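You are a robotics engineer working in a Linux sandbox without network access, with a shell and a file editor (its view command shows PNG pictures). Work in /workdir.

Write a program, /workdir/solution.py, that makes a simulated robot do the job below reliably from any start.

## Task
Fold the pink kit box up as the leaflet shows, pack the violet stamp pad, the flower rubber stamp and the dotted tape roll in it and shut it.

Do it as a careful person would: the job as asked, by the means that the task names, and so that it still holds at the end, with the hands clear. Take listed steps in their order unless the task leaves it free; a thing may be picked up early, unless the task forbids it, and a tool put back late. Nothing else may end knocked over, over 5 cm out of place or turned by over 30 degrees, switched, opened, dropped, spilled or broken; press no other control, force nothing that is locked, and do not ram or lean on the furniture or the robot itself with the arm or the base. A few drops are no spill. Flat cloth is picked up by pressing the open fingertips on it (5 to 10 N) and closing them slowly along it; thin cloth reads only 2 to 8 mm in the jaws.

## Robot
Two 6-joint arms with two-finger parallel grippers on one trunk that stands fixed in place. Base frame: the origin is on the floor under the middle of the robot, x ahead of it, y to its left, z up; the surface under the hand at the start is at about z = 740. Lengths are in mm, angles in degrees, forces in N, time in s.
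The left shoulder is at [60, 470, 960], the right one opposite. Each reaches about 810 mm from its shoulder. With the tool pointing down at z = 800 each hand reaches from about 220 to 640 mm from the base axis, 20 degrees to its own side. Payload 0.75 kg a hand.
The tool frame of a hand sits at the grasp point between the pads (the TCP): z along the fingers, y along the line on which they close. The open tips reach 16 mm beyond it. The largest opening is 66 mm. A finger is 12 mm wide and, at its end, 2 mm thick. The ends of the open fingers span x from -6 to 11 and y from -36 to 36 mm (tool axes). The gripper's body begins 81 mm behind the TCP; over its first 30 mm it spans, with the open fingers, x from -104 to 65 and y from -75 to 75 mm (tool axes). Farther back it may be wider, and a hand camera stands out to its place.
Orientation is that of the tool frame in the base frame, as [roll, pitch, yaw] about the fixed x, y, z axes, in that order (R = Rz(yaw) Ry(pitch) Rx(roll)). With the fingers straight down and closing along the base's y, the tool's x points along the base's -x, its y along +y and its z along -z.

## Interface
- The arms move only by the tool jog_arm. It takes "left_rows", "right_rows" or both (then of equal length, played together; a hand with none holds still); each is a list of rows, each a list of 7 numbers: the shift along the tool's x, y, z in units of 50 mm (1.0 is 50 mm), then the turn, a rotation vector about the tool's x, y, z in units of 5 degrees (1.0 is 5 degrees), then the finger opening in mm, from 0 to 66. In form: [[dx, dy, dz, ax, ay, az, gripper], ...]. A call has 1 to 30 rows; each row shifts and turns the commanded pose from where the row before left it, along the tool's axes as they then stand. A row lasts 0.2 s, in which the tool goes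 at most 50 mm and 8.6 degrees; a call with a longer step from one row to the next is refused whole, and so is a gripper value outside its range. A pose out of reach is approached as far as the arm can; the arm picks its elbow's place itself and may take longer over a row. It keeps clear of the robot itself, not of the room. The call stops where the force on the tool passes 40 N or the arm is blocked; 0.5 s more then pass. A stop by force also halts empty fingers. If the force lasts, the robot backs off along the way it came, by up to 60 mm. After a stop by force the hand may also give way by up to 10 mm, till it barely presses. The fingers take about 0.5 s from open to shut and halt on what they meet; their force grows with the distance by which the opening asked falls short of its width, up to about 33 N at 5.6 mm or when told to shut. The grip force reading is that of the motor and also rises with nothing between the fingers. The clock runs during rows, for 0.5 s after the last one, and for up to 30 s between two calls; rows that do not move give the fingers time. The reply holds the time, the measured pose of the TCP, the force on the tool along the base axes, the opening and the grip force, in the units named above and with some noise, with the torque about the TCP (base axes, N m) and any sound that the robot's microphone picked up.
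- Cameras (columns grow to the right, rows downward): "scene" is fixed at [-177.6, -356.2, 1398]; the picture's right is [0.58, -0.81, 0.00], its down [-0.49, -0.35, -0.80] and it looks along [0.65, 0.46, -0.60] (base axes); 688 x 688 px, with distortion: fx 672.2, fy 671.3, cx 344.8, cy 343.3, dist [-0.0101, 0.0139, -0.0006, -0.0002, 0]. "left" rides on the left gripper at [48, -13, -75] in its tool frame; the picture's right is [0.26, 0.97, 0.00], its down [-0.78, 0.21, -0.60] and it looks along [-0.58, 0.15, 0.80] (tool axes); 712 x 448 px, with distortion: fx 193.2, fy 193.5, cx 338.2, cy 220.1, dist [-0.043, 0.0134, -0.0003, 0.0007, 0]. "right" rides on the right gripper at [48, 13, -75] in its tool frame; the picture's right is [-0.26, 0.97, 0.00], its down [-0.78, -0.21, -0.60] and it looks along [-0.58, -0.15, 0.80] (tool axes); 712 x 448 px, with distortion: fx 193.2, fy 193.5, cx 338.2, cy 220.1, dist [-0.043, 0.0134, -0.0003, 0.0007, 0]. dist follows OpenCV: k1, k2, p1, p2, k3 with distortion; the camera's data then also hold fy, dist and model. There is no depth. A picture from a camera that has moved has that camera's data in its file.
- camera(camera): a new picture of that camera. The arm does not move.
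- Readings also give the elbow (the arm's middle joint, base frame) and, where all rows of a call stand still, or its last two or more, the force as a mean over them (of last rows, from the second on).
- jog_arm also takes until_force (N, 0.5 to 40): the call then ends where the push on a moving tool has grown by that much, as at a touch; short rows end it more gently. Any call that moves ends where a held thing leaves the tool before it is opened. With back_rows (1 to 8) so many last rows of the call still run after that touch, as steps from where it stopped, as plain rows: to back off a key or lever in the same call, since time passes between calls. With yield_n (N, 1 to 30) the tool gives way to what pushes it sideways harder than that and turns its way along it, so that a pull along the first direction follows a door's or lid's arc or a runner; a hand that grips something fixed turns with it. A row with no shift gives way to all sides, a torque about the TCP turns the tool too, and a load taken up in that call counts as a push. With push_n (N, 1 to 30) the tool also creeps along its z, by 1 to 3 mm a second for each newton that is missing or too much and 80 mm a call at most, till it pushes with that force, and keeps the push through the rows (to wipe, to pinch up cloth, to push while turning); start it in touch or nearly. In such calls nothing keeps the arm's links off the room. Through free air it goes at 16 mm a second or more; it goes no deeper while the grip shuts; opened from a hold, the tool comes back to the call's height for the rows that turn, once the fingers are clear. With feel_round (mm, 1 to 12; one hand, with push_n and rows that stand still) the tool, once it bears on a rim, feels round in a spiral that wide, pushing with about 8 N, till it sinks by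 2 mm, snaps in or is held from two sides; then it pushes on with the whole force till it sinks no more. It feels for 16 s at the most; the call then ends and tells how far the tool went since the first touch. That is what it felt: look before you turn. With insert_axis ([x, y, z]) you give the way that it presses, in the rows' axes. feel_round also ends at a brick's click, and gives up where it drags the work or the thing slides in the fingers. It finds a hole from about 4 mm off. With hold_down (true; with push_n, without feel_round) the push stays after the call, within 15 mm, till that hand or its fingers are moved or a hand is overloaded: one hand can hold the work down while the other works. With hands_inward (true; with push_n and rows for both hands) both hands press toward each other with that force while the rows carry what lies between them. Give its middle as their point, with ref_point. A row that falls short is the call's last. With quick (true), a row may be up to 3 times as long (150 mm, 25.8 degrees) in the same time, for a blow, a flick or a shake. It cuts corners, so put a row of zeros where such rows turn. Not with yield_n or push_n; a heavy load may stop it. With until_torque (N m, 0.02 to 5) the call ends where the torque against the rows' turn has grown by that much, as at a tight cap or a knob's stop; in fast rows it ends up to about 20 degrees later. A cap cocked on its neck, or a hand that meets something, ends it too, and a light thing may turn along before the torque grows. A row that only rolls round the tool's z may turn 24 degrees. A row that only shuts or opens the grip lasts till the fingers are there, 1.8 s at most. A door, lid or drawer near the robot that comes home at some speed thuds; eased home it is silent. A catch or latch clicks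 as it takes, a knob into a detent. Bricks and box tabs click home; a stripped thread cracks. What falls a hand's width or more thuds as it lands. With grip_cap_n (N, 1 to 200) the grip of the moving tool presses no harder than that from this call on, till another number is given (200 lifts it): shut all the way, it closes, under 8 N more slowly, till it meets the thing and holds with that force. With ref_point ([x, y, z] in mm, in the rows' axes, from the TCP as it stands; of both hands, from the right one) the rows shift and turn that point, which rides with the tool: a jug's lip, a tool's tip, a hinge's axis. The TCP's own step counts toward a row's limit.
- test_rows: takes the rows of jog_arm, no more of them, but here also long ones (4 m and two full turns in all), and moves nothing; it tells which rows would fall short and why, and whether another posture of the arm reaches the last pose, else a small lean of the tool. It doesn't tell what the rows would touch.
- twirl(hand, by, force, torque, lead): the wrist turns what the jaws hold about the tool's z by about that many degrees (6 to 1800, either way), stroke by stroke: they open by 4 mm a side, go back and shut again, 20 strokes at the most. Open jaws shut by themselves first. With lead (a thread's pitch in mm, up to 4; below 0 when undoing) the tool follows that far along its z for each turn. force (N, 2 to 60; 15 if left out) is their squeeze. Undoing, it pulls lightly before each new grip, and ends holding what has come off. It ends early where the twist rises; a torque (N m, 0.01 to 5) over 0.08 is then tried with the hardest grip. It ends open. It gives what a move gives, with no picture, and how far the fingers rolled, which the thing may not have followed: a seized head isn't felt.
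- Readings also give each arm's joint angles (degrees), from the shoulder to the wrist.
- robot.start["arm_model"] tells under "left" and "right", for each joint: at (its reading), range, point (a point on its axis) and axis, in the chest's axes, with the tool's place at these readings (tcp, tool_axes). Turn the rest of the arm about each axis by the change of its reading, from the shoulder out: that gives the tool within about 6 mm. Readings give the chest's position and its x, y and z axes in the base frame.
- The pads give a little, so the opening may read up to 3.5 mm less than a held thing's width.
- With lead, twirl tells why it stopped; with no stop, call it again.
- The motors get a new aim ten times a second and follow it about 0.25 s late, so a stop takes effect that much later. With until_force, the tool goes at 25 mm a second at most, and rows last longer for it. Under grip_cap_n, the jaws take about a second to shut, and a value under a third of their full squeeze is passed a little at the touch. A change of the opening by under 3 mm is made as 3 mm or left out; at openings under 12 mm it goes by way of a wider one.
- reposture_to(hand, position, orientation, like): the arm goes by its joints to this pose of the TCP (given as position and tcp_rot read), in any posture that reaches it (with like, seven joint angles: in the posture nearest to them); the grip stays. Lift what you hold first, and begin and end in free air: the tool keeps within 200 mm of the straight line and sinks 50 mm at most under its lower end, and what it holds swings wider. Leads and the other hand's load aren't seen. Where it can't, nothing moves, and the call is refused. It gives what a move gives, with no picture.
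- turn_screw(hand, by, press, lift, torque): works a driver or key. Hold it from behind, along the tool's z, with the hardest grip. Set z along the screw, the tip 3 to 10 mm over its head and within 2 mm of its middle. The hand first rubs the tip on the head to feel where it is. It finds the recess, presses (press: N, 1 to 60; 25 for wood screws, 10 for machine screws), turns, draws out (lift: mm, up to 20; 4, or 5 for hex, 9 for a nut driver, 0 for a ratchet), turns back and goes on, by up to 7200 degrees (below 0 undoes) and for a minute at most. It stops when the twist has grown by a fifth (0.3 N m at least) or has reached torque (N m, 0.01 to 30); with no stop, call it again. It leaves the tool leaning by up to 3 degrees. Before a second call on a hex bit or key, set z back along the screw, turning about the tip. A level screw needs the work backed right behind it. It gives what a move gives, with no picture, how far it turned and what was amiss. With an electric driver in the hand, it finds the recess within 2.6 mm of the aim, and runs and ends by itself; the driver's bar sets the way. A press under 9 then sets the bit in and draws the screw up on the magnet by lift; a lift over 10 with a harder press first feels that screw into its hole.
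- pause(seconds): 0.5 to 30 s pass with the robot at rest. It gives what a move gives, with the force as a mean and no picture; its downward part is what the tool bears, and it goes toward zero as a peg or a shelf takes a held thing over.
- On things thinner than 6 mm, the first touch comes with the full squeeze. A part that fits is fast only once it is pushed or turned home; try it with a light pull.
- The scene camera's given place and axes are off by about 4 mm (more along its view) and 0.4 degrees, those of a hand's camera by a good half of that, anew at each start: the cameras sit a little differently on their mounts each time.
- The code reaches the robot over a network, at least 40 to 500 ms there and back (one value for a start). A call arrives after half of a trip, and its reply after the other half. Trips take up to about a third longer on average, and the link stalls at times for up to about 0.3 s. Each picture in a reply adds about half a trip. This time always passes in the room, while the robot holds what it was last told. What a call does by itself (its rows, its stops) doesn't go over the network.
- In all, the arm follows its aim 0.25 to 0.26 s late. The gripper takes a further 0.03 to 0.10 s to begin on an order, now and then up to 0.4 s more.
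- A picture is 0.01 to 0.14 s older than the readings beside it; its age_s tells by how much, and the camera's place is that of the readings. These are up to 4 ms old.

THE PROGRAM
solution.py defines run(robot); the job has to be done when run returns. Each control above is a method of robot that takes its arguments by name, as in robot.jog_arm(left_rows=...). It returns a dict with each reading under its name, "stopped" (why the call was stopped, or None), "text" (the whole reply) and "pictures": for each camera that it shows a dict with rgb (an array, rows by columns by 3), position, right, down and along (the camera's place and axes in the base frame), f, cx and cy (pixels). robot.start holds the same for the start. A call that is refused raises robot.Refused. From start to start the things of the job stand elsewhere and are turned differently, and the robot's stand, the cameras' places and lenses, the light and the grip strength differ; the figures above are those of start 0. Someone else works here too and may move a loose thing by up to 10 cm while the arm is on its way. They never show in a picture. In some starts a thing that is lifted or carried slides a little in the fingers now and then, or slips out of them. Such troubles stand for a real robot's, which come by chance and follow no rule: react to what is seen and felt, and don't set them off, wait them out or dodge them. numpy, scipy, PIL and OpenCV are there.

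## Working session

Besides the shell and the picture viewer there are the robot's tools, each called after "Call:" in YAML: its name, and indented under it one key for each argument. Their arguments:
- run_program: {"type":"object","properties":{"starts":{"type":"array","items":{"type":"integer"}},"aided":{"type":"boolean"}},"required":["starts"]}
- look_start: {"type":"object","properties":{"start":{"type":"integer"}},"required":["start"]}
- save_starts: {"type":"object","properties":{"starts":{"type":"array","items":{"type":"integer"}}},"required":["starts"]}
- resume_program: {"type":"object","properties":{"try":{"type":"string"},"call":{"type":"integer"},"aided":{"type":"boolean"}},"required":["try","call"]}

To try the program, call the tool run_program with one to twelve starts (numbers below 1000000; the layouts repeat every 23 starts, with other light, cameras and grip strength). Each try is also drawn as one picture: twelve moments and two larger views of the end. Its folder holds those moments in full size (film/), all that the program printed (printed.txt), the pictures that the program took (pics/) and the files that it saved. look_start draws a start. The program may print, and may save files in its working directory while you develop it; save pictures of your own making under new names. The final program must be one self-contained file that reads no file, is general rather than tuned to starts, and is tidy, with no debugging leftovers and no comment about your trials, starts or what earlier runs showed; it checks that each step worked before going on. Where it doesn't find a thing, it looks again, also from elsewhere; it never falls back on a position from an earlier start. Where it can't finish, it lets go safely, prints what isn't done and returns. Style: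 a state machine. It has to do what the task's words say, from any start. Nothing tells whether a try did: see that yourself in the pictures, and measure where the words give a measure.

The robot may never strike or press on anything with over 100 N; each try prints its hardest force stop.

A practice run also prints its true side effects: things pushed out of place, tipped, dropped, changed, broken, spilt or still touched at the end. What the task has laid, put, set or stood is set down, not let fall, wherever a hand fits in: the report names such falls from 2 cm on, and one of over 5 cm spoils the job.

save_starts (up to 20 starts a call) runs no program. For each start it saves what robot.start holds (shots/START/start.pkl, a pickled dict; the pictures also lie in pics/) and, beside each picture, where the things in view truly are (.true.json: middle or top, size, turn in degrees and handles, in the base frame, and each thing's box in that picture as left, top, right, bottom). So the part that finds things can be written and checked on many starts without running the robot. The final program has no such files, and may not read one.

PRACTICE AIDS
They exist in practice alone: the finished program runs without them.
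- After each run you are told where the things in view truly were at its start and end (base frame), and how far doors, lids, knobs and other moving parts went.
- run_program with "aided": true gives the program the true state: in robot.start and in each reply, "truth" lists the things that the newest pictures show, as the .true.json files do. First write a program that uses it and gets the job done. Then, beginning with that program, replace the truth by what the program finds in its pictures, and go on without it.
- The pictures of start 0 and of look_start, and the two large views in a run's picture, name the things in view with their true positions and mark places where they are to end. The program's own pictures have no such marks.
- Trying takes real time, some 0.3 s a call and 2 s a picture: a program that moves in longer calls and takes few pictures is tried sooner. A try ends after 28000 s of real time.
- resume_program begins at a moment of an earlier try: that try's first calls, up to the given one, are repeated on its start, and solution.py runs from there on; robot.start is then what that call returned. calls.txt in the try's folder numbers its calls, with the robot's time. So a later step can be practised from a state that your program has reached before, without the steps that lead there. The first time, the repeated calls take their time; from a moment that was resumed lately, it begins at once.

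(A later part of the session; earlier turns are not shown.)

View /workdir/tmp/m0.png

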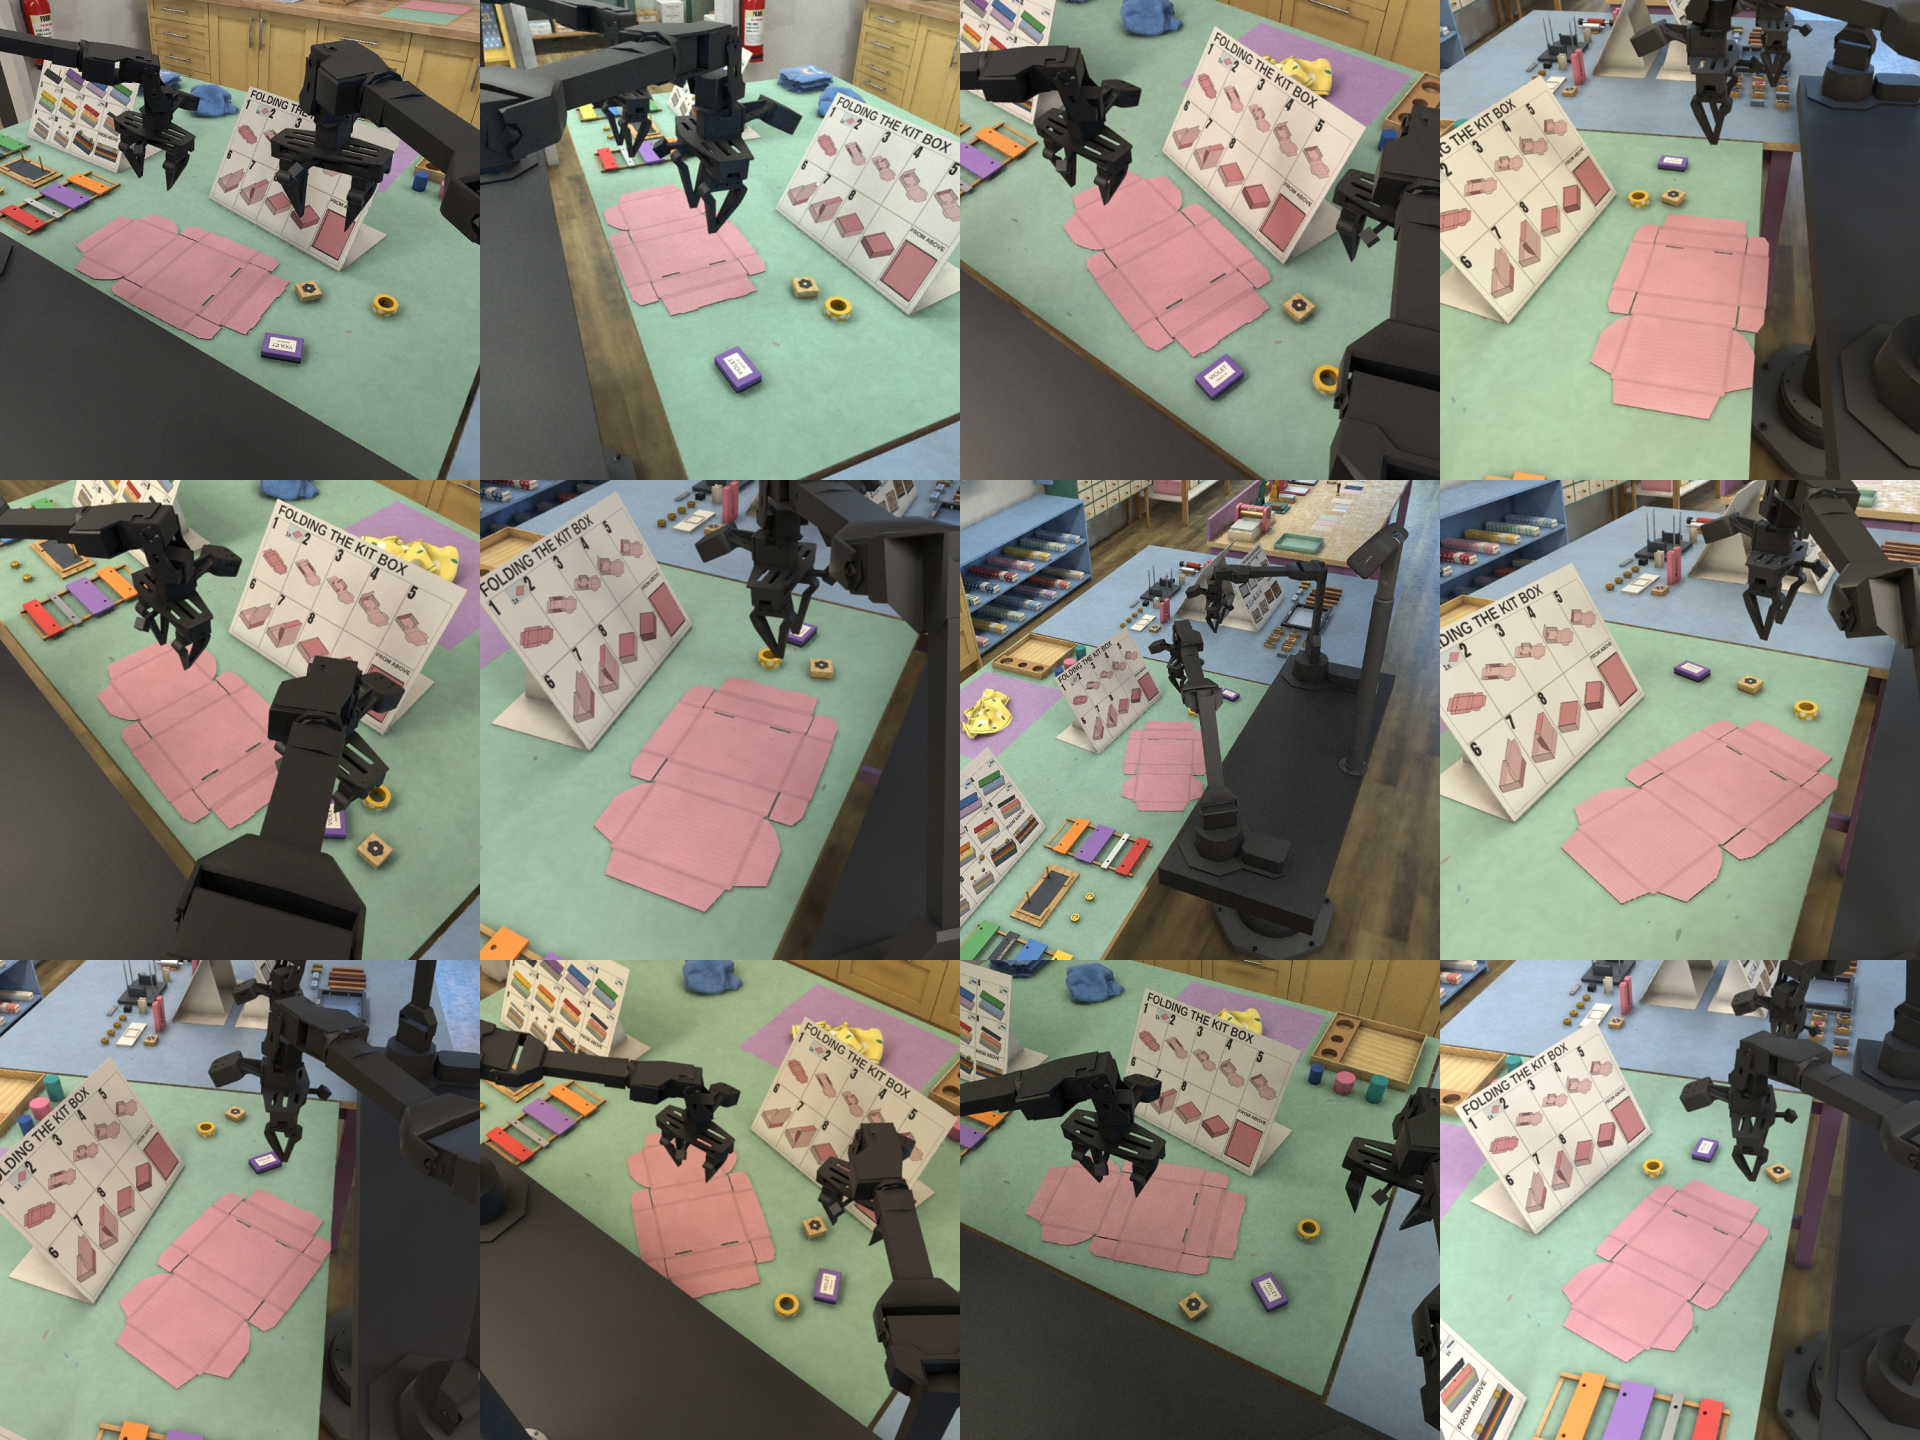

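View /workdir/tmp/m1.png

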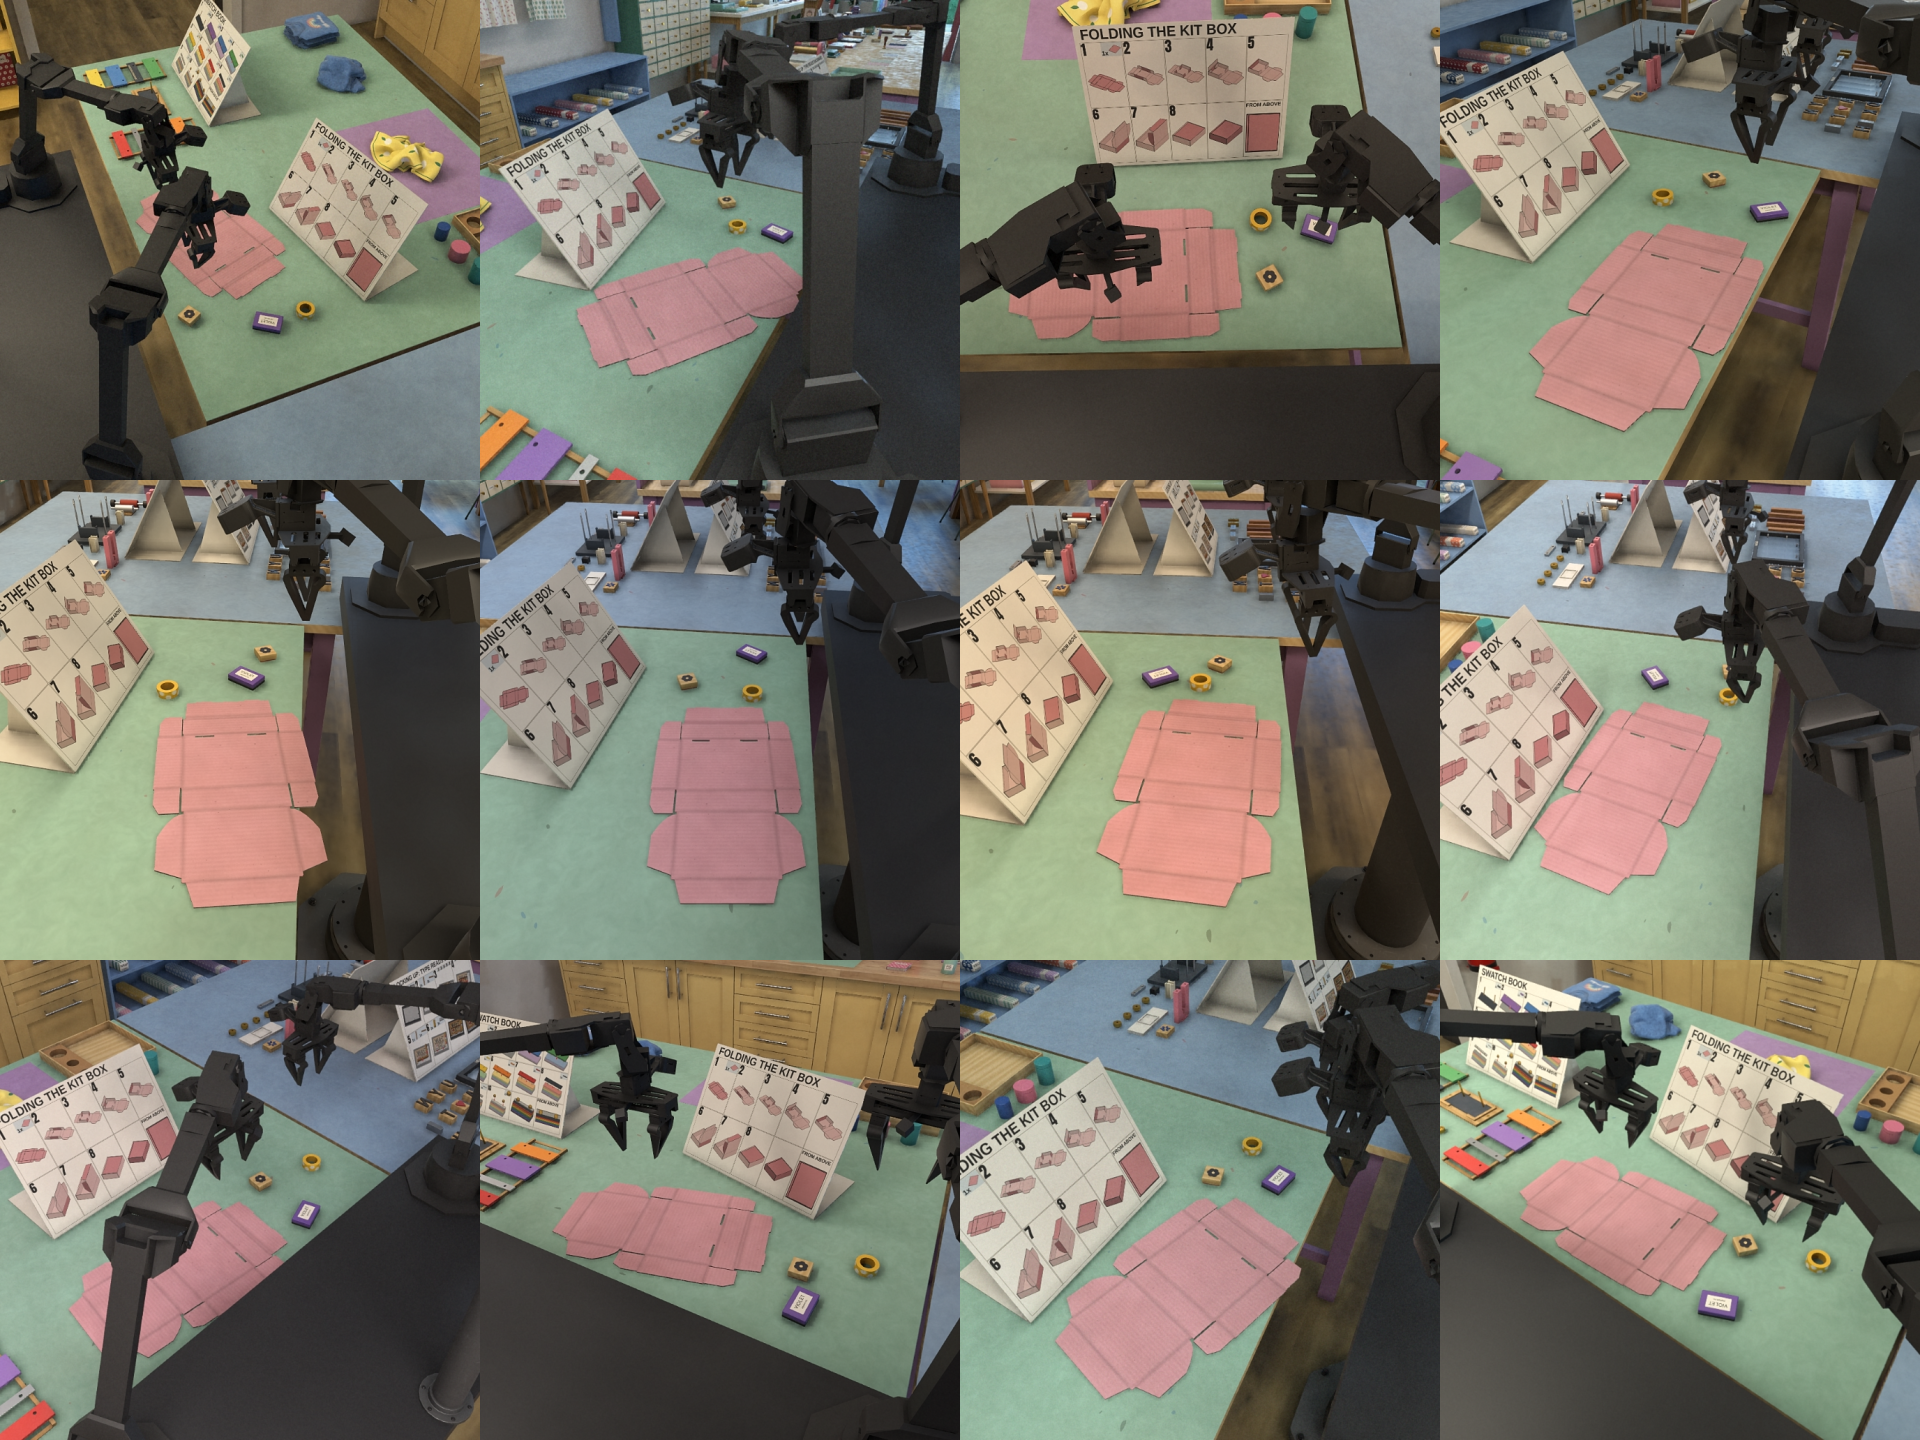

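```bash
cd /workdir; cat > tmp/b.py <<'E'
import json,pickle,numpy as np,cv2
for s in [2,4,5,7]:
    im=pickle.load(open(f'shots/{s}/start.pkl','rb'))['pictures']['scene']['rgb']
    if s==2: c=im[20:400,270:600]
    if s==4: c=im[10:400,310:688]
    if s==5: c=im[0:400,0:330]
    if s==7: c=im[100:500,0:330]
    cv2.imwrite(f'tmp/leaf{s}.png',cv2.resize(c,None,fx=4,fy=4,interpolation=cv2.INTER_CUBIC)[...,::-1])
E
python3 tmp/b.py
```

```text
(no output)
```

View /workdir/tmp/leaf2.png

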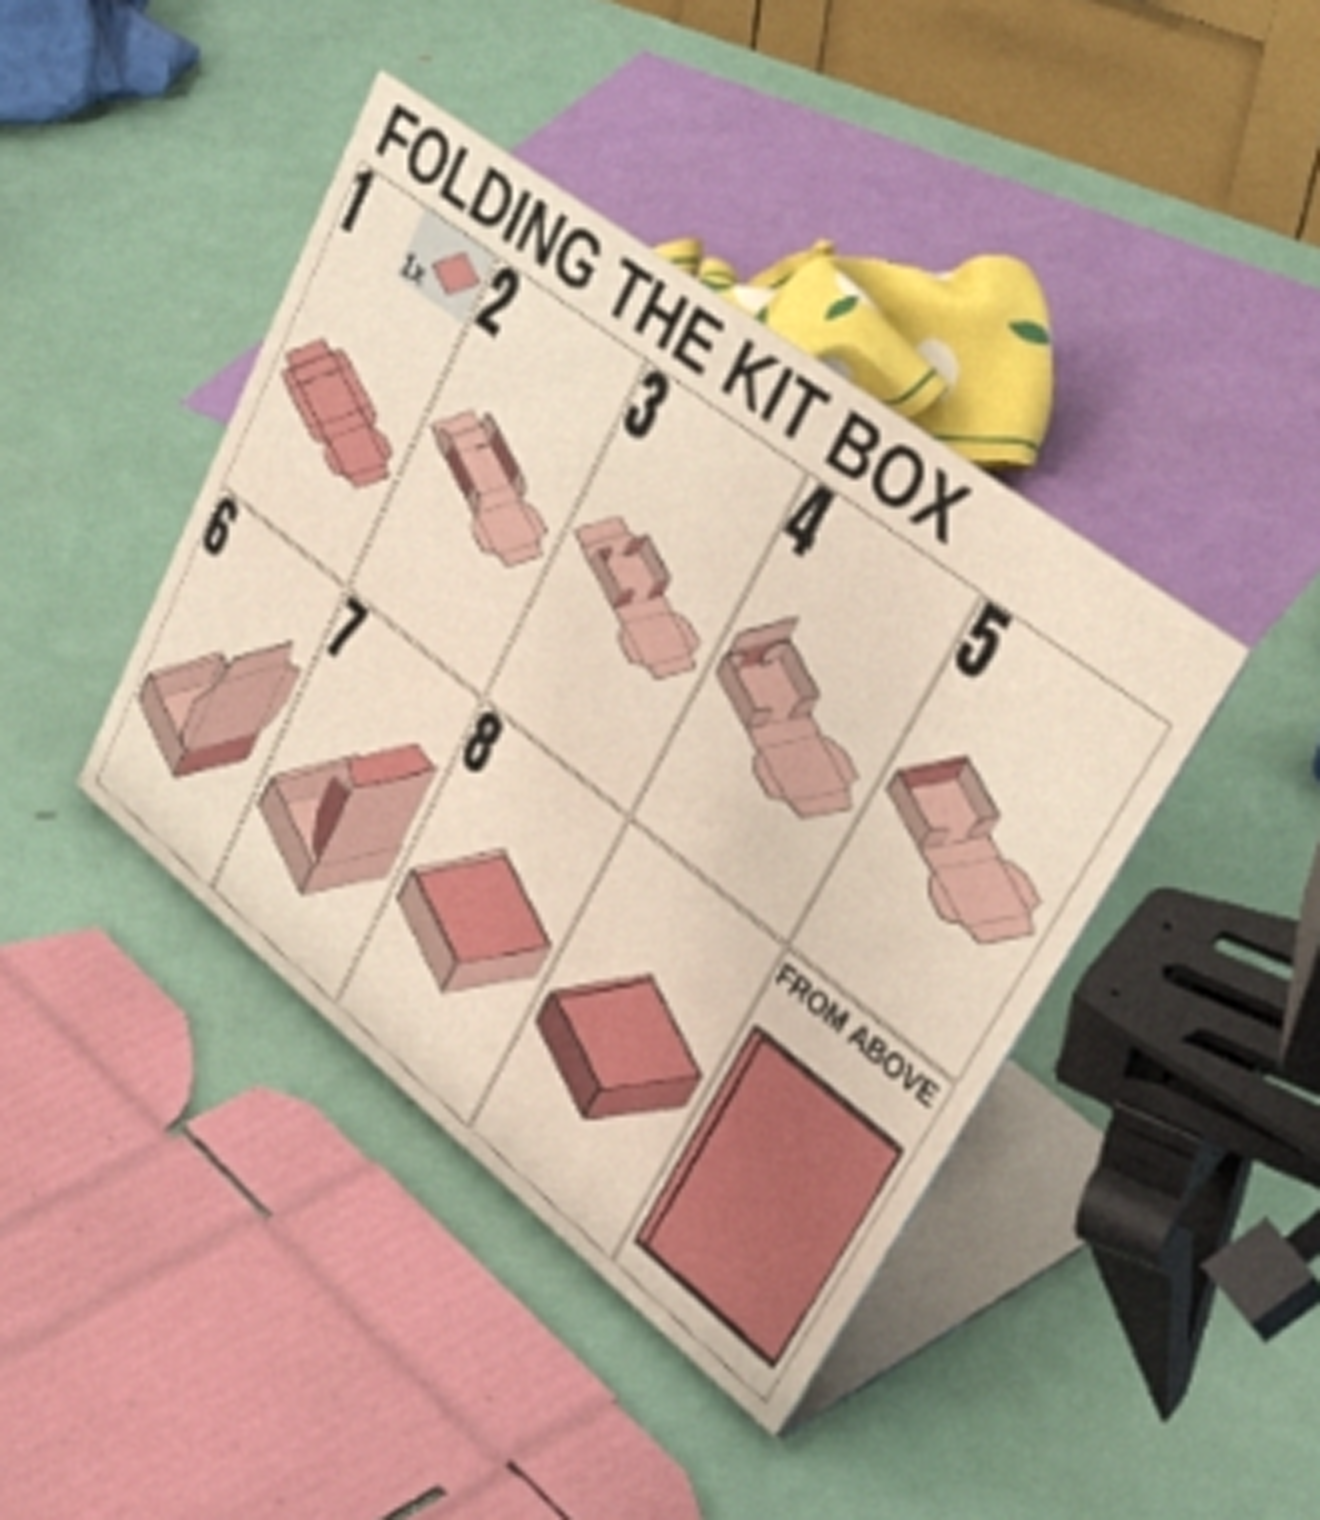

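```bash
cd /workdir; cat > tmp/c.py <<'E'
import json,pickle,numpy as np,cv2,collections
acc=collections.defaultdict(list)
for s in range(40):
    T={}
    for c in ['scene','left','right']:
        for t in json.load(open(f'shots/{s}/pics/000_{c}.true.json'))['things']: T[t['name']]=t
    # fit yaw
    b=T['pink kit box']; c=np.array(b['centre']); y=np.radians(b['yaw'])
    if 'pink kit box lid' in T and 'pink kit box wall top' in T:
        d=np.array(T['pink kit box lid']['centre'])-T['pink kit box wall top']['centre']
        y=np.arctan2(-d[0],d[1])
    R=np.array([[np.cos(y),-np.sin(y),0],[np.sin(y),np.cos(y),0],[0,0,1]])
    for n,t in T.items():
        if 'pink' in n:
            for k in ['centre','pivot','top']:
                if k in t: acc[n,k].append(R.T@(np.array(t[k])-c))
            if 'handles' in t: acc[n,'h'].append(R.T@(np.array(t['handles'][0])-c))
            if 'axis' in t: acc[n,'axis'].append(R.T@np.array(t['axis']))
            if 'shut_open' in t: acc[n,'so'].append(t['shut_open'])
        else: acc[n,'x'].append([0])
    st=pickle.load(open(f'shots/{s}/start.pkl','rb'))
    p=st['pictures']
    print(s,p['scene']['position'],p['scene']['f'],p['scene']['rgb'].shape,p['left']['f'],p['left']['rgb'].shape,p['right']['f'],st['chest position'],st['arm_model']['left']['point'][1],st['left_position'],st['right_position'])
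for k in sorted(acc): print(k,len(acc[k]),np.round(np.mean(acc[k],0),1),np.round(np.std(acc[k],0),1))
E
python3 tmp/c.py
```

```text
0 [-177.6 -356.2 1398. ] 672.2 (688, 688, 3) 193.2 (448, 712, 3) 193.2 [-0.0, 0.0, 960.0] [60.0, 470.0, 0.0] [356.5, 218.1, 973.1] [325.6, -138.1, 1046.4]
1 [ 192.8 -700.6 1348.6] 672.1 (688, 688, 3) 193.2 (448, 712, 3) 193.2 [-0.1, 0.0, 960.1] [60.0, 470.0, 0.0] [334.3, 115.4, 988.0] [363.5, -205.1, 1027.1]
2 [ -53.6 -411.9 1598.6] 806.5 (688, 688, 3) 193.2 (448, 712, 3) 193.2 [-0.1, 0.1, 960.0] [60.0, 470.0, 0.0] [342.1, 86.9, 1009.9] [426.6, -337.4, 1057.4]
3 [ 312.5  852.  1374.6] 679.3 (688, 688, 3) 193.2 (448, 712, 3) 193.2 [-0.1, 0.2, 960.2] [60.0, 470.0, 0.0] [361.0, 210.7, 1059.6] [277.6, -77.7, 1031.3]
4 [  67.8 -473.9 1553. ] 739.4 (688, 688, 3) 193.2 (448, 712, 3) 193.2 [-0.0, 0.1, 960.1] [60.0, 470.0, 0.0] [351.4, 26.3, 1001.4] [361.1, -275.5, 968.5]
5 [ 132.7  716.8 1370.2] 816.5 (688, 688, 3) 193.2 (448, 712, 3) 193.2 [-0.0, -0.0, 960.0] [60.0, 470.0, 0.0] [341.8, 88.2, 973.8] [373.2, -186.8, 1011.3]
6 [-360.  1577.3 2110.8] 901.9 (688, 688, 3) 193.2 (448, 712, 3) 193.2 [-0.1, 0.1, 959.9] [60.0, 470.0, 0.0] [350.8, 42.6, 1028.7] [380.3, -316.1, 1065.6]
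7 [ 179.8  775.4 1355.7] 807.7 (688, 688, 3) 193.2 (448, 712, 3) 193.2 [-0.1, 0.0, 960.1] [60.0, 470.0, 0.0] [350.8, 40.9, 1029.9] [390.8, -317.5, 1050.5]
8 [ 287.   746.5 1520.9] 688.7 (688, 688, 3) 193.2 (448, 712, 3) 193.2 [-0.1, -0.0, 959.9] [60.0, 470.0, 0.0] [324.2, 141.5, 1046.3] [363.0, -206.1, 1014.6]
9 [-230.4 -424.5 1866. ] 901.9 (688, 688, 3) 193.2 (448, 712, 3) 193.2 [0.1, 0.2, 960.0] [60.0, 470.0, 0.0] [335.9, 107.6, 972.5] [360.9, -210.4, 1036.7]
10 [ -94.4 -315.  1626.3] 704.1 (688, 688, 3) 193.2 (448, 712, 3) 193.2 [0.1, -0.1, 960.1] [60.0, 470.0, 0.0] [288.2, 19.1, 1039.6] [404.8, -361.8, 1042.2]
11 [ 269.9 1035.  1688.3] 901.9 (688, 688, 3) 193.2 (448, 712, 3) 193.2 [-0.1, 0.0, 959.9] [60.0, 470.0, 0.0] [346.7, 233.4, 1038.0] [333.1, -116.1, 1021.3]
12 [  90.9 -983.4 2014.9] 901.9 (688, 688, 3) 193.2 (448, 712, 3) 193.2 [0.2, 0.2, 960.1] [60.0, 470.0, 0.0] [332.8, 120.8, 1038.0] [335.5, -108.7, 1037.1]
13 [  37.8  745.1 1337.9] 626.5 (688, 688, 3) 193.2 (448, 712, 3) 193.2 [-0.1, -0.0, 960.1] [60.0, 470.0, 0.0] [330.3, 125.8, 1037.8] [368.1, -197.1, 1016.9]
14 [  74.4  -38.7 1695.1] 688.6 (688, 688, 3) 193.2 (448, 712, 3) 193.2 [-0.0, 0.0, 959.8] [60.0, 470.0, 0.0] [279.2, 75.9, 1044.1] [360.5, -210.0, 1051.2]
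15 [ 142.1  799.1 1340.8] 763.4 (688, 688, 3) 193.2 (448, 712, 3) 193.2 [-0.0, -0.1, 959.9] [60.0, 470.0, 0.0] [319.8, 152.2, 1038.5] [329.1, -126.8, 1050.4]
16 [ 308.7  710.8 1365. ] 712.2 (688, 688, 3) 193.2 (448, 712, 3) 193.2 [0.2, 0.0, 960.2] [60.0, 470.0, 0.0] [286.4, 40.8, 1061.2] [352.5, -224.6, 1063.3]
17 [ 333.9  668.1 1403.8] 659.7 (688, 688, 3) 193.2 (448, 712, 3) 193.2 [0.0, 0.2, 960.0] [60.0, 470.0, 0.0] [288.4, 8.7, 1043.5] [374.3, -375.5, 1022.3]
18 [ 446.9  764.6 1347.8] 717.5 (688, 688, 3) 193.2 (448, 712, 3) 193.2 [-0.2, 0.2, 959.9] [60.0, 470.0, 0.0] [335.2, 109.9, 1014.1] [352.5, -224.3, 1026.5]
19 [ 279.5  615.8 1526.4] 672.7 (688, 688, 3) 193.2 (448, 712, 3) 193.2 [0.1, 0.2, 960.2] [60.0, 470.0, 0.0] [287.8, -9.7, 1000.5] [349.8, -377.0, 1068.0]
20 [-297.6  573.8 1764.5] 862.0 (688, 688, 3) 193.2 (448, 712, 3) 193.2 [0.2, -0.0, 960.1] [60.0, 470.0, 0.0] [287.7, 24.1, 1062.8] [418.4, -369.4, 1011.9]
21 [-202.6 -387.4 1429.1] 647.2 (688, 688, 3) 193.2 (448, 712, 3) 193.2 [0.2, 0.1, 960.0] [60.0, 470.0, 0.0] [349.1, 48.5, 997.3] [386.8, -386.7, 1064.2]
22 [ 216.7  687.  1563. ] 751.3 (688, 688, 3) 193.2 (448, 712, 3) 193.2 [-0.2, -0.1, 960.0] [60.0, 470.0, 0.0] [267.2, 113.1, 1070.6] [335.4, -107.6, 998.5]
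23 [-102.2 -310.3 1505.2] 664.9 (688, 688, 3) 193.2 (448, 712, 3) 193.2 [-0.1, -0.0, 959.8] [60.0, 470.0, 0.0] [376.2, 181.3, 991.3] [383.7, -163.6, 964.1]
24 [ 368.6 -722.1 1372.8] 583.2 (688, 688, 3) 193.2 (448, 712, 3) 193.2 [-0.1, -0.0, 960.1] [60.0, 470.0, 0.0] [347.4, 61.3, 964.2] [359.3, -212.6, 1009.6]
25 [ 338.2  754.7 1381.8] 789.1 (688, 688, 3) 193.2 (448, 712, 3) 193.2 [-0.0, -0.0, 960.0] [60.0, 470.0, 0.0] [347.2, 62.6, 1022.9] [364.8, -292.0, 1047.1]
26 [-126.4 -241.3 1451.7] 702.6 (688, 688, 3) 193.2 (448, 712, 3) 193.2 [0.2, -0.0, 960.0] [60.0, 470.0, 0.0] [452.0, 332.3, 964.6] [341.6, -84.9, 1020.2]
27 [  184.2 -1045.9  1544.2] 901.9 (688, 688, 3) 193.2 (448, 712, 3) 193.2 [-0.1, 0.1, 960.0] [60.0, 470.0, 0.0] [284.8, 49.1, 1062.1] [437.8, -392.0, 977.4]
28 [ 291.3 -659.4 1398.4] 747.6 (688, 688, 3) 193.2 (448, 712, 3) 193.2 [-0.1, 0.1, 960.1] [60.0, 470.0, 0.0] [342.7, 85.7, 1019.7] [356.1, -218.5, 1059.5]
29 [-170.7 -610.1 1845.5] 901.9 (688, 688, 3) 193.2 (448, 712, 3) 193.2 [-0.1, 0.1, 960.0] [60.0, 470.0, 0.0] [350.5, 37.3, 964.6] [431.3, -378.0, 967.1]
30 [ 111.   739.8 1381.9] 640.7 (688, 688, 3) 193.2 (448, 712, 3) 193.2 [-0.0, -0.1, 960.1] [60.0, 470.0, 0.0] [347.9, 58.1, 990.8] [307.4, -175.4, 1072.5]
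31 [ 123.3  788.6 1411.1] 750.2 (688, 688, 3) 193.2 (448, 712, 3) 193.2 [0.0, -0.1, 960.0] [60.0, 470.0, 0.0] [277.2, 82.5, 1049.0] [374.5, -234.8, 983.9]
32 [ 173.9  812.8 1402.4] 870.8 (688, 688, 3) 193.2 (448, 712, 3) 193.2 [0.1, 0.0, 960.0] [60.0, 470.0, 0.0] [393.9, 136.7, 969.8] [375.3, -182.6, 986.9]
33 [ 132.3 1335.4 1862.9] 901.9 (688, 688, 3) 193.2 (448, 712, 3) 193.2 [-0.2, 0.1, 960.0] [60.0, 470.0, 0.0] [350.3, 35.9, 978.0] [390.4, -290.6, 1068.3]
34 [ 235.5  834.  1340.3] 765.1 (688, 688, 3) 193.2 (448, 712, 3) 193.2 [0.1, 0.1, 960.0] [60.0, 470.0, 0.0] [358.2, 214.4, 975.7] [333.9, -113.8, 1045.5]
35 [ 230.6 -627.  1828.9] 901.9 (688, 688, 3) 193.2 (448, 712, 3) 193.2 [-0.1, -0.1, 960.0] [60.0, 470.0, 0.0] [330.5, 126.3, 1005.8] [375.4, -181.8, 979.2]
36 [-891.7 1193.3 2193.3] 901.9 (688, 688, 3) 193.2 (448, 712, 3) 193.2 [-0.1, -0.2, 960.1] [60.0, 470.0, 0.0] [418.0, 212.5, 978.7] [368.7, -195.4, 1010.4]
37 [  67.9 -415.5 1570.3] 729.2 (688, 688, 3) 193.2 (448, 712, 3) 193.2 [0.1, 0.0, 959.9] [60.0, 470.0, 0.0] [348.6, 55.2, 1019.2] [419.5, -324.6, 1019.6]
38 [ -31.2  988.6 1608.4] 901.9 (688, 688, 3) 193.2 (448, 712, 3) 193.2 [0.0, -0.2, 960.1] [60.0, 470.0, 0.0] [378.8, 177.0, 998.4] [334.4, -111.4, 1034.5]
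39 [ 264.3  -20.  1749.1] 777.1 (688, 688, 3) 193.2 (448, 712, 3) 193.2 [-0.1, -0.3, 960.1] [60.0, 470.0, 0.0] [346.2, 67.1, 985.5] [368.0, -282.9, 1053.4]
('dotted tape roll', 'x') 40 [0.] [0.]
('flower rubber stamp', 'x') 40 [0.] [0.]
('pink kit box', 'centre') 40 [0. 0. 0.] [0. 0. 0.]
('pink kit box back wall', 'axis') 40 [ 1. -0.  0.] [0. 0. 0.]
('pink kit box back wall', 'centre') 40 [ 0.  96.3  0. ] [0.4 0.4 0. ]
('pink kit box back wall', 'pivot') 40 [ 0.1 71.5  0. ] [0.4 0.4 0. ]
('pink kit box back wall', 'so') 40 [90.  0.] [0. 0.]
('pink kit box front wall', 'axis') 39 [-1.  0.  0.] [0. 0. 0.]
('pink kit box front wall', 'centre') 39 [ -0.1 -96.3   0. ] [0.5 0.3 0. ]
('pink kit box front wall', 'pivot') 39 [ -0.1 -71.7   0. ] [0.4 0.4 0. ]
('pink kit box front wall', 'so') 39 [90.  0.] [0. 0.]
('pink kit box inner wall', 'axis') 37 [-1.  0.  0.] [0. 0. 0.]
('pink kit box inner wall', 'centre') 37 [-1.000e-01 -1.516e+02  0.000e+00] [0.5 0.4 0. ]
('pink kit box inner wall', 'h') 37 [   0.  -167.8    0. ] [0.5 0.4 0. ]
('pink kit box inner wall', 'pivot') 37 [  -0.  -127.3    0. ] [0.5 0.4 0. ]
('pink kit box inner wall', 'so') 37 [90.  0.] [0. 0.]
('pink kit box inside', 'top') 40 [0.  1.7 2. ] [0.4 0.4 0. ]
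('pink kit box left back ear', 'axis') 40 [ 1. -0.  0.] [0. 0. 0.]
('pink kit box left back ear', 'centre') 40 [-116.    95.7    0. ] [0.4 0.4 0. ]
('pink kit box left back ear', 'h') 40 [-106.1  116.8    0. ] [0.5 0.4 0. ]
('pink kit box left back ear', 'pivot') 40 [-116.7   68.3    0. ] [0.5 0.3 0. ]
('pink kit box left back ear', 'so') 40 [90.  0.] [0. 0.]
('pink kit box left front ear', 'axis') 38 [-1.  0.  0.] [0. 0. 0.]
('pink kit box left front ear', 'centre') 38 [-116.1  -97.4    0. ] [0.5 0.5 0. ]
('pink kit box left front ear', 'h') 38 [-106.1 -120.1    0. ] [0.4 0.4 0. ]
('pink kit box left front ear', 'pivot') 38 [-116.8  -68.1    0. ] [0.5 0.4 0. ]
('pink kit box left front ear', 'so') 38 [90.  0.] [0. 0.]
('pink kit box left lid wing', 'axis') 32 [0. 1. 0.] [0. 0. 0.]
('pink kit box left lid wing', 'centre') 32 [-105.4  190.2    0. ] [0.4 0.3 0. ]
('pink kit box left lid wing', 'h') 32 [-120.   201.8    0. ] [0.6 0.5 0. ]
('pink kit box left lid wing', 'pivot') 32 [-87.  187.4   0. ] [0.7 0.4 0. ]
('pink kit box left lid wing', 'so') 32 [90.  0.] [0. 0.]
('pink kit box left side', 'axis') 40 [0. 1. 0.] [0. 0. 0.]
('pink kit box left side', 'centre') 40 [-1.162e+02  1.000e-01  0.000e+00] [0.4 0.3 0. ]
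('pink kit box left side', 'pivot') 40 [-91.5   0.    0. ] [0.4 0.4 0. ]
('pink kit box left side', 'so') 40 [90.  0.] [0. 0.]
('pink kit box lid', 'axis') 37 [1. 0. 0.] [0. 0. 0.]
('pink kit box lid', 'centre') 37 [1.000e-01 1.873e+02 0.000e+00] [0.4 0.3 0. ]
('pink kit box lid', 'pivot') 37 [1.000e-01 1.207e+02 0.000e+00] [0.5 0.4 0. ]
('pink kit box lid', 'so') 37 [90.  0.] [0. 0.]
('pink kit box lid flap', 'axis') 2 [1. 0. 0.] [0. 0. 0.]
('pink kit box lid flap', 'centre') 2 [2.000e-01 2.738e+02 0.000e+00] [0.  0.3 0. ]
('pink kit box lid flap', 'h') 2 [ -0.3 286.4   0. ] [0.1 0.2 0. ]
('pink kit box lid flap', 'pivot') 2 [ -0.3 253.3   0. ] [0.2 0.2 0. ]
('pink kit box lid flap', 'so') 2 [90.  0.] [0. 0.]
('pink kit box right back ear', 'axis') 33 [ 1. -0.  0.] [0. 0. 0.]
('pink kit box right back ear', 'centre') 33 [116.   95.7   0. ] [0.5 0.5 0. ]
('pink kit box right back ear', 'h') 33 [111.7 116.7   0. ] [0.5 0.5 0. ]
('pink kit box right back ear', 'pivot') 33 [116.9  68.1   0. ] [0.5 0.4 0. ]
('pink kit box right back ear', 'so') 33 [90.  0.] [0. 0.]
('pink kit box right front ear', 'axis') 18 [-1. -0.  0.] [0. 0. 0.]
('pink kit box right front ear', 'centre') 18 [116.3 -97.4   0. ] [0.6 0.4 0. ]
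('pink kit box right front ear', 'h') 18 [ 111.8 -120.3    0. ] [0.5 0.5 0. ]
('pink kit box right front ear', 'pivot') 18 [116.9 -68.3   0. ] [0.4 0.4 0. ]
('pink kit box right front ear', 'so') 18 [90.  0.] [0. 0.]
('pink kit box right lid wing', 'axis') 4 [ 0. -1.  0.] [0. 0. 0.]
('pink kit box right lid wing', 'centre') 4 [105.7 190.3   0. ] [0.5 0.2 0. ]
('pink kit box right lid wing', 'h') 4 [120. 202.   0.] [0.5 0.4 0. ]
('pink kit box right lid wing', 'pivot') 4 [ 87.2 187.4   0. ] [0.2 0.4 0. ]
('pink kit box right lid wing', 'so') 4 [90.  0.] [0. 0.]
('pink kit box right side', 'axis') 40 [-0. -1.  0.] [0. 0. 0.]
('pink kit box right side', 'centre') 40 [116.2  -0.    0. ] [0.4 0.4 0. ]
('pink kit box right side', 'pivot') 40 [91.5 -0.1  0. ] [0.4 0.4 0. ]
('pink kit box right side', 'so') 40 [90.  0.] [0. 0.]
('pink kit box wall top', 'axis') 39 [-1.  0.  0.] [0. 0. 0.]
('pink kit box wall top', 'centre') 39 [ 1.000e-01 -1.241e+02  0.000e+00] [0.4 0.3 0. ]
('pink kit box wall top', 'pivot') 39 [   0.  -120.7    0. ] [0.5 0.4 0. ]
('pink kit box wall top', 'so') 39 [90.  0.] [0. 0.]
('violet stamp pad', 'x') 40 [0.] [0.]
```

```bash
cd /workdir; cat > lib.py <<'E'
import json,pickle,numpy as np,cv2
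def project(cam,P):
    P=np.asarray(P,float); d=P-np.asarray(cam['position'])
    x=d@np.asarray(cam['right']); y=d@np.asarray(cam['down']); z=d@np.asarray(cam['along'])
    z=np.where(z<1,np.nan,z)
    x=x/z;y=y/z;k1,k2,p1,p2,k3=cam['dist']; r2=x*x+y*y
    f=1+k1*r2+k2*r2*r2+k3*r2**3
    xd=x*f+2*p1*x*y+p2*(r2+2*x*x); yd=y*f+p1*(r2+2*y*y)+2*p2*x*y
    return np.stack([cam['f']*xd+cam['cx'],cam['fy']*yd+cam['cy']],-1)
def truth(s):
    T={}
    for c in ['scene','left','right']:
        for t in json.load(open(f'/workdir/shots/{s}/pics/000_{c}.true.json'))['things']: T[t['name']]=t
    return T
def start(s): return pickle.load(open(f'/workdir/shots/{s}/start.pkl','rb'))
def boxpose(T):
    b=T['pink kit box']; c=np.array(b['centre']); y=np.radians(b['yaw'])
    if 'pink kit box lid' in T and 'pink kit box wall top' in T:
        d=np.array(T['pink kit box lid']['centre'])-T['pink kit box wall top']['centre']
        y=np.arctan2(-d[0],d[1])
    return c,y
E
cat > tmp/d.py <<'E'
import sys; sys.path.insert(0,'/workdir')
from lib import *
S=3
xs=np.arange(-170,170,1/S); ys=np.arange(320,-200,-1/S)
X,Y=np.meshgrid(xs,ys)
ims=[]
for s in [16,17,18,8,22,2,3,5,7,15,19,11,25,30,31,32,34]:
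    st=start(s);T=truth(s);c,y=boxpose(T)
    P=np.stack([c[0]+X*np.cos(y)-Y*np.sin(y),c[1]+X*np.sin(y)+Y*np.cos(y),0*X+743],-1)
    cam=st['pictures']['scene']; uv=project(cam,P).astype(np.float32)
    im=cv2.remap(cam['rgb'],uv[...,0],uv[...,1],cv2.INTER_CUBIC)
    ims.append(im)
def feat(im):
    f=im.astype(np.float32); return cv2.GaussianBlur((f[...,0]-f[...,1])/(f.sum(-1)+30),(0,0),3)
ref=feat(ims[1]); out=[];W=[]
for im in ims:
    w=np.eye(2,3,dtype=np.float32)
    try: _,w=cv2.findTransformECC(ref,feat(im),w,cv2.MOTION_AFFINE)
    except Exception as e: continue
    W.append(w)
    out.append(cv2.warpAffine(im,w,ref.shape[::-1],flags=cv2.INTER_LINEAR|cv2.WARP_INVERSE_MAP))
m=np.median(np.array(out),0).astype(np.uint8)
w=np.median(W,0).astype(np.float32);print(w)
m=cv2.warpAffine(m,w,ref.shape[::-1])
cv2.imwrite('tmp/blank_raw.png',m[...,::-1])
for x in range(-160,170,20):
    cv2.line(m,(int((x+170)*S),0),(int((x+170)*S),12),(0,0,0)); cv2.putText(m,str(x),(int((x+170)*S)-14,26),0,0.4,(0,0,0))
for y in range(-180,320,20):
    cv2.line(m,(0,int((320-y)*S)),(12,int((320-y)*S)),(0,0,0)); cv2.putText(m,str(y),(14,int((320-y)*S)+4),0,0.4,(0,0,0))
cv2.imwrite('tmp/blank.png',m[...,::-1])
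E
python3 tmp/d.py
```

```text
[[ 9.9581146e-01  8.0441879e-03  1.8563353e-01]
 [-6.4783902e-03  9.9655938e-01  1.0636743e+01]]
```

View /workdir/tmp/blank.png

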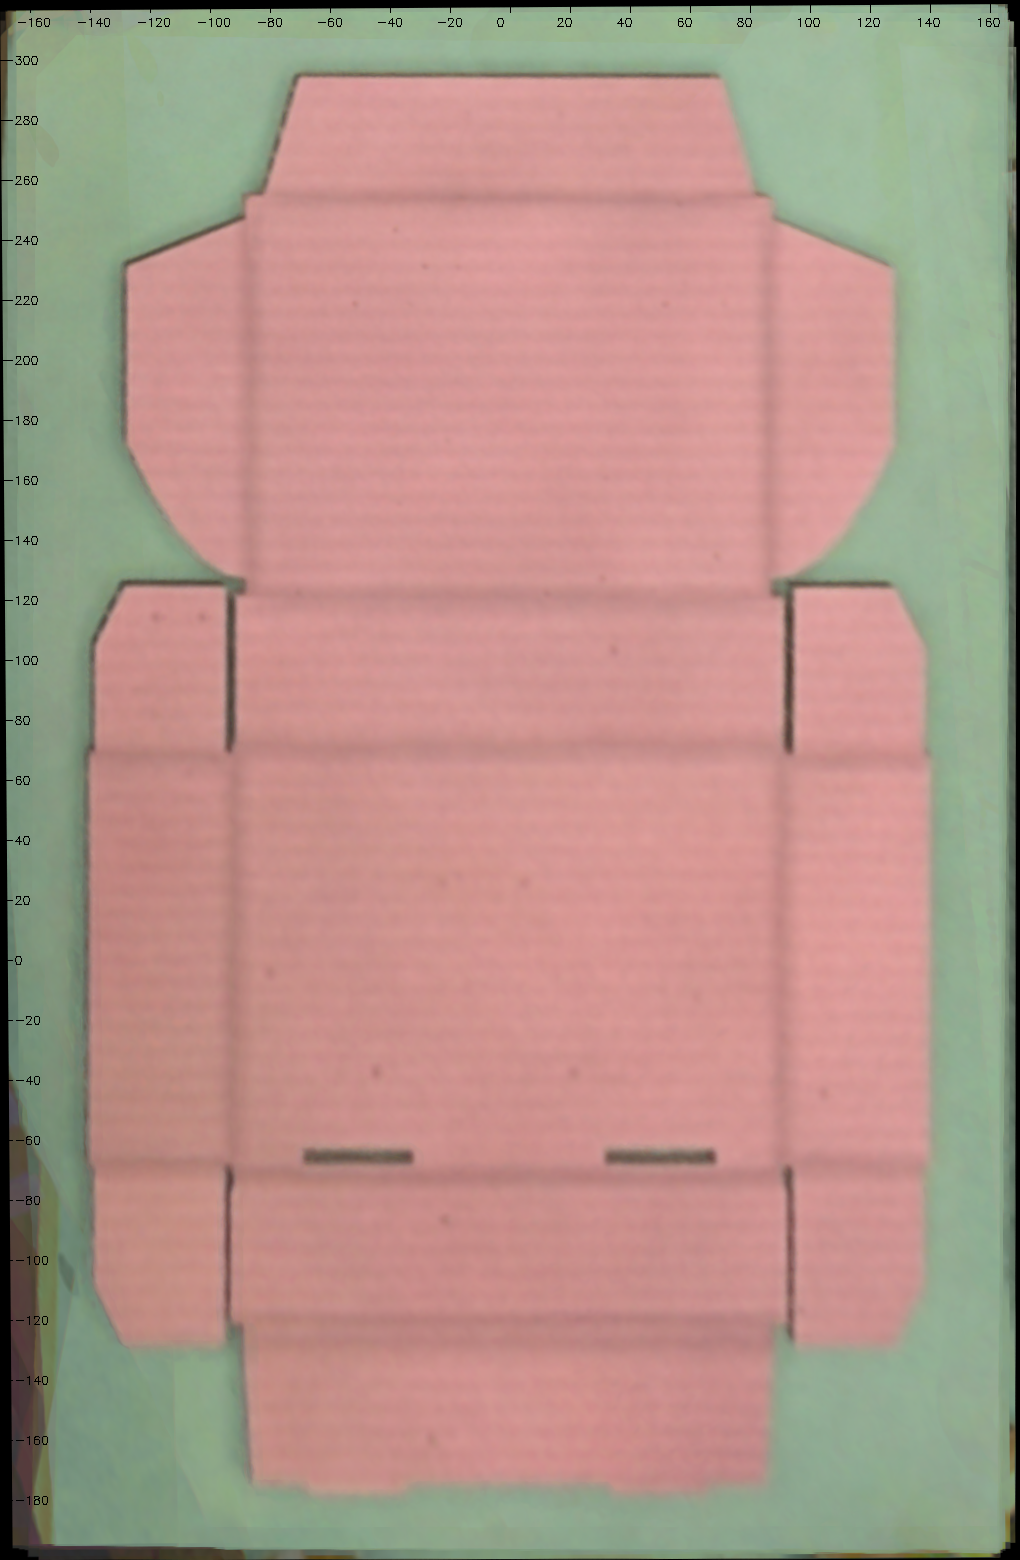

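```bash
cd /workdir; cat > solution.py <<'E'
import os,sys,time,numpy as np
def run(robot):
    print(os.getcwd(), os.listdir('.'), sys.version)
    print([a for a in dir(robot) if not a.startswith('_')])
    print(os.path.exists('/workdir/lib.py'))
    def show(tag,r):
        print(tag,r['time'],r['left_position'],r['left_tcp_rot'],r['left_ft_force'],r['left_gripper_width'],r['stopped'],list(r['pictures']),'truth' in r and len(r['truth']))
    t=time.time()
    r=robot.jog_arm(left_rows=[[0,0,0,0,0,0,66]]); show('zero',r); print(r['text']); print(list(r)); print(time.time()-t)
    r=robot.jog_arm(left_rows=[[0,0,0,0,0,0,66]]); show('zero',r)
    r=robot.jog_arm(left_rows=[[0,0,.5,0,0,0,66]]*4); show('down100',r)
    r=robot.jog_arm(left_rows=[[0,0,0,0,0,0,66]]); show('zero',r)
    r=robot.jog_arm(left_rows=[[0,0,-.5,0,0,0,66]]*4); show('up100',r)
    r=robot.jog_arm(left_rows=[[0,0,0,0,0,0,66]]); show('zero',r)
    for i in range(8):
        r=robot.jog_arm(left_rows=[[0,0,.04,0,0,0,66]]); show('down2',r)
    for i in range(8):
        r=robot.jog_arm(left_rows=[[0,0,-.04,0,0,0,66]]); show('up2',r)
    for i in range(6):
        r=robot.jog_arm(left_rows=[[0,.04,0,0,0,0,66]]); show('y2',r)
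    for i in range(6):
        r=robot.jog_arm(left_rows=[[0,-.04,0,0,0,0,66]]); show('-y2',r)
    r=robot.test_rows(left_rows=[[0,-8,0,0,0,0,66]]); print(r)
    t=time.time()
    r=robot.camera(camera='left'); print(r['text'],list(r), time.time()-t)
    print(r.get('truth'))
    r=robot.jog_arm(left_rows=[[0,0,0,0,0,0,0]]); show('shut',r)
    r=robot.camera(camera='left')
    r=robot.camera(camera='scene')
    r=robot.pause(seconds=1); print(r['text'],list(r))
E
```

```text
(no output)
```

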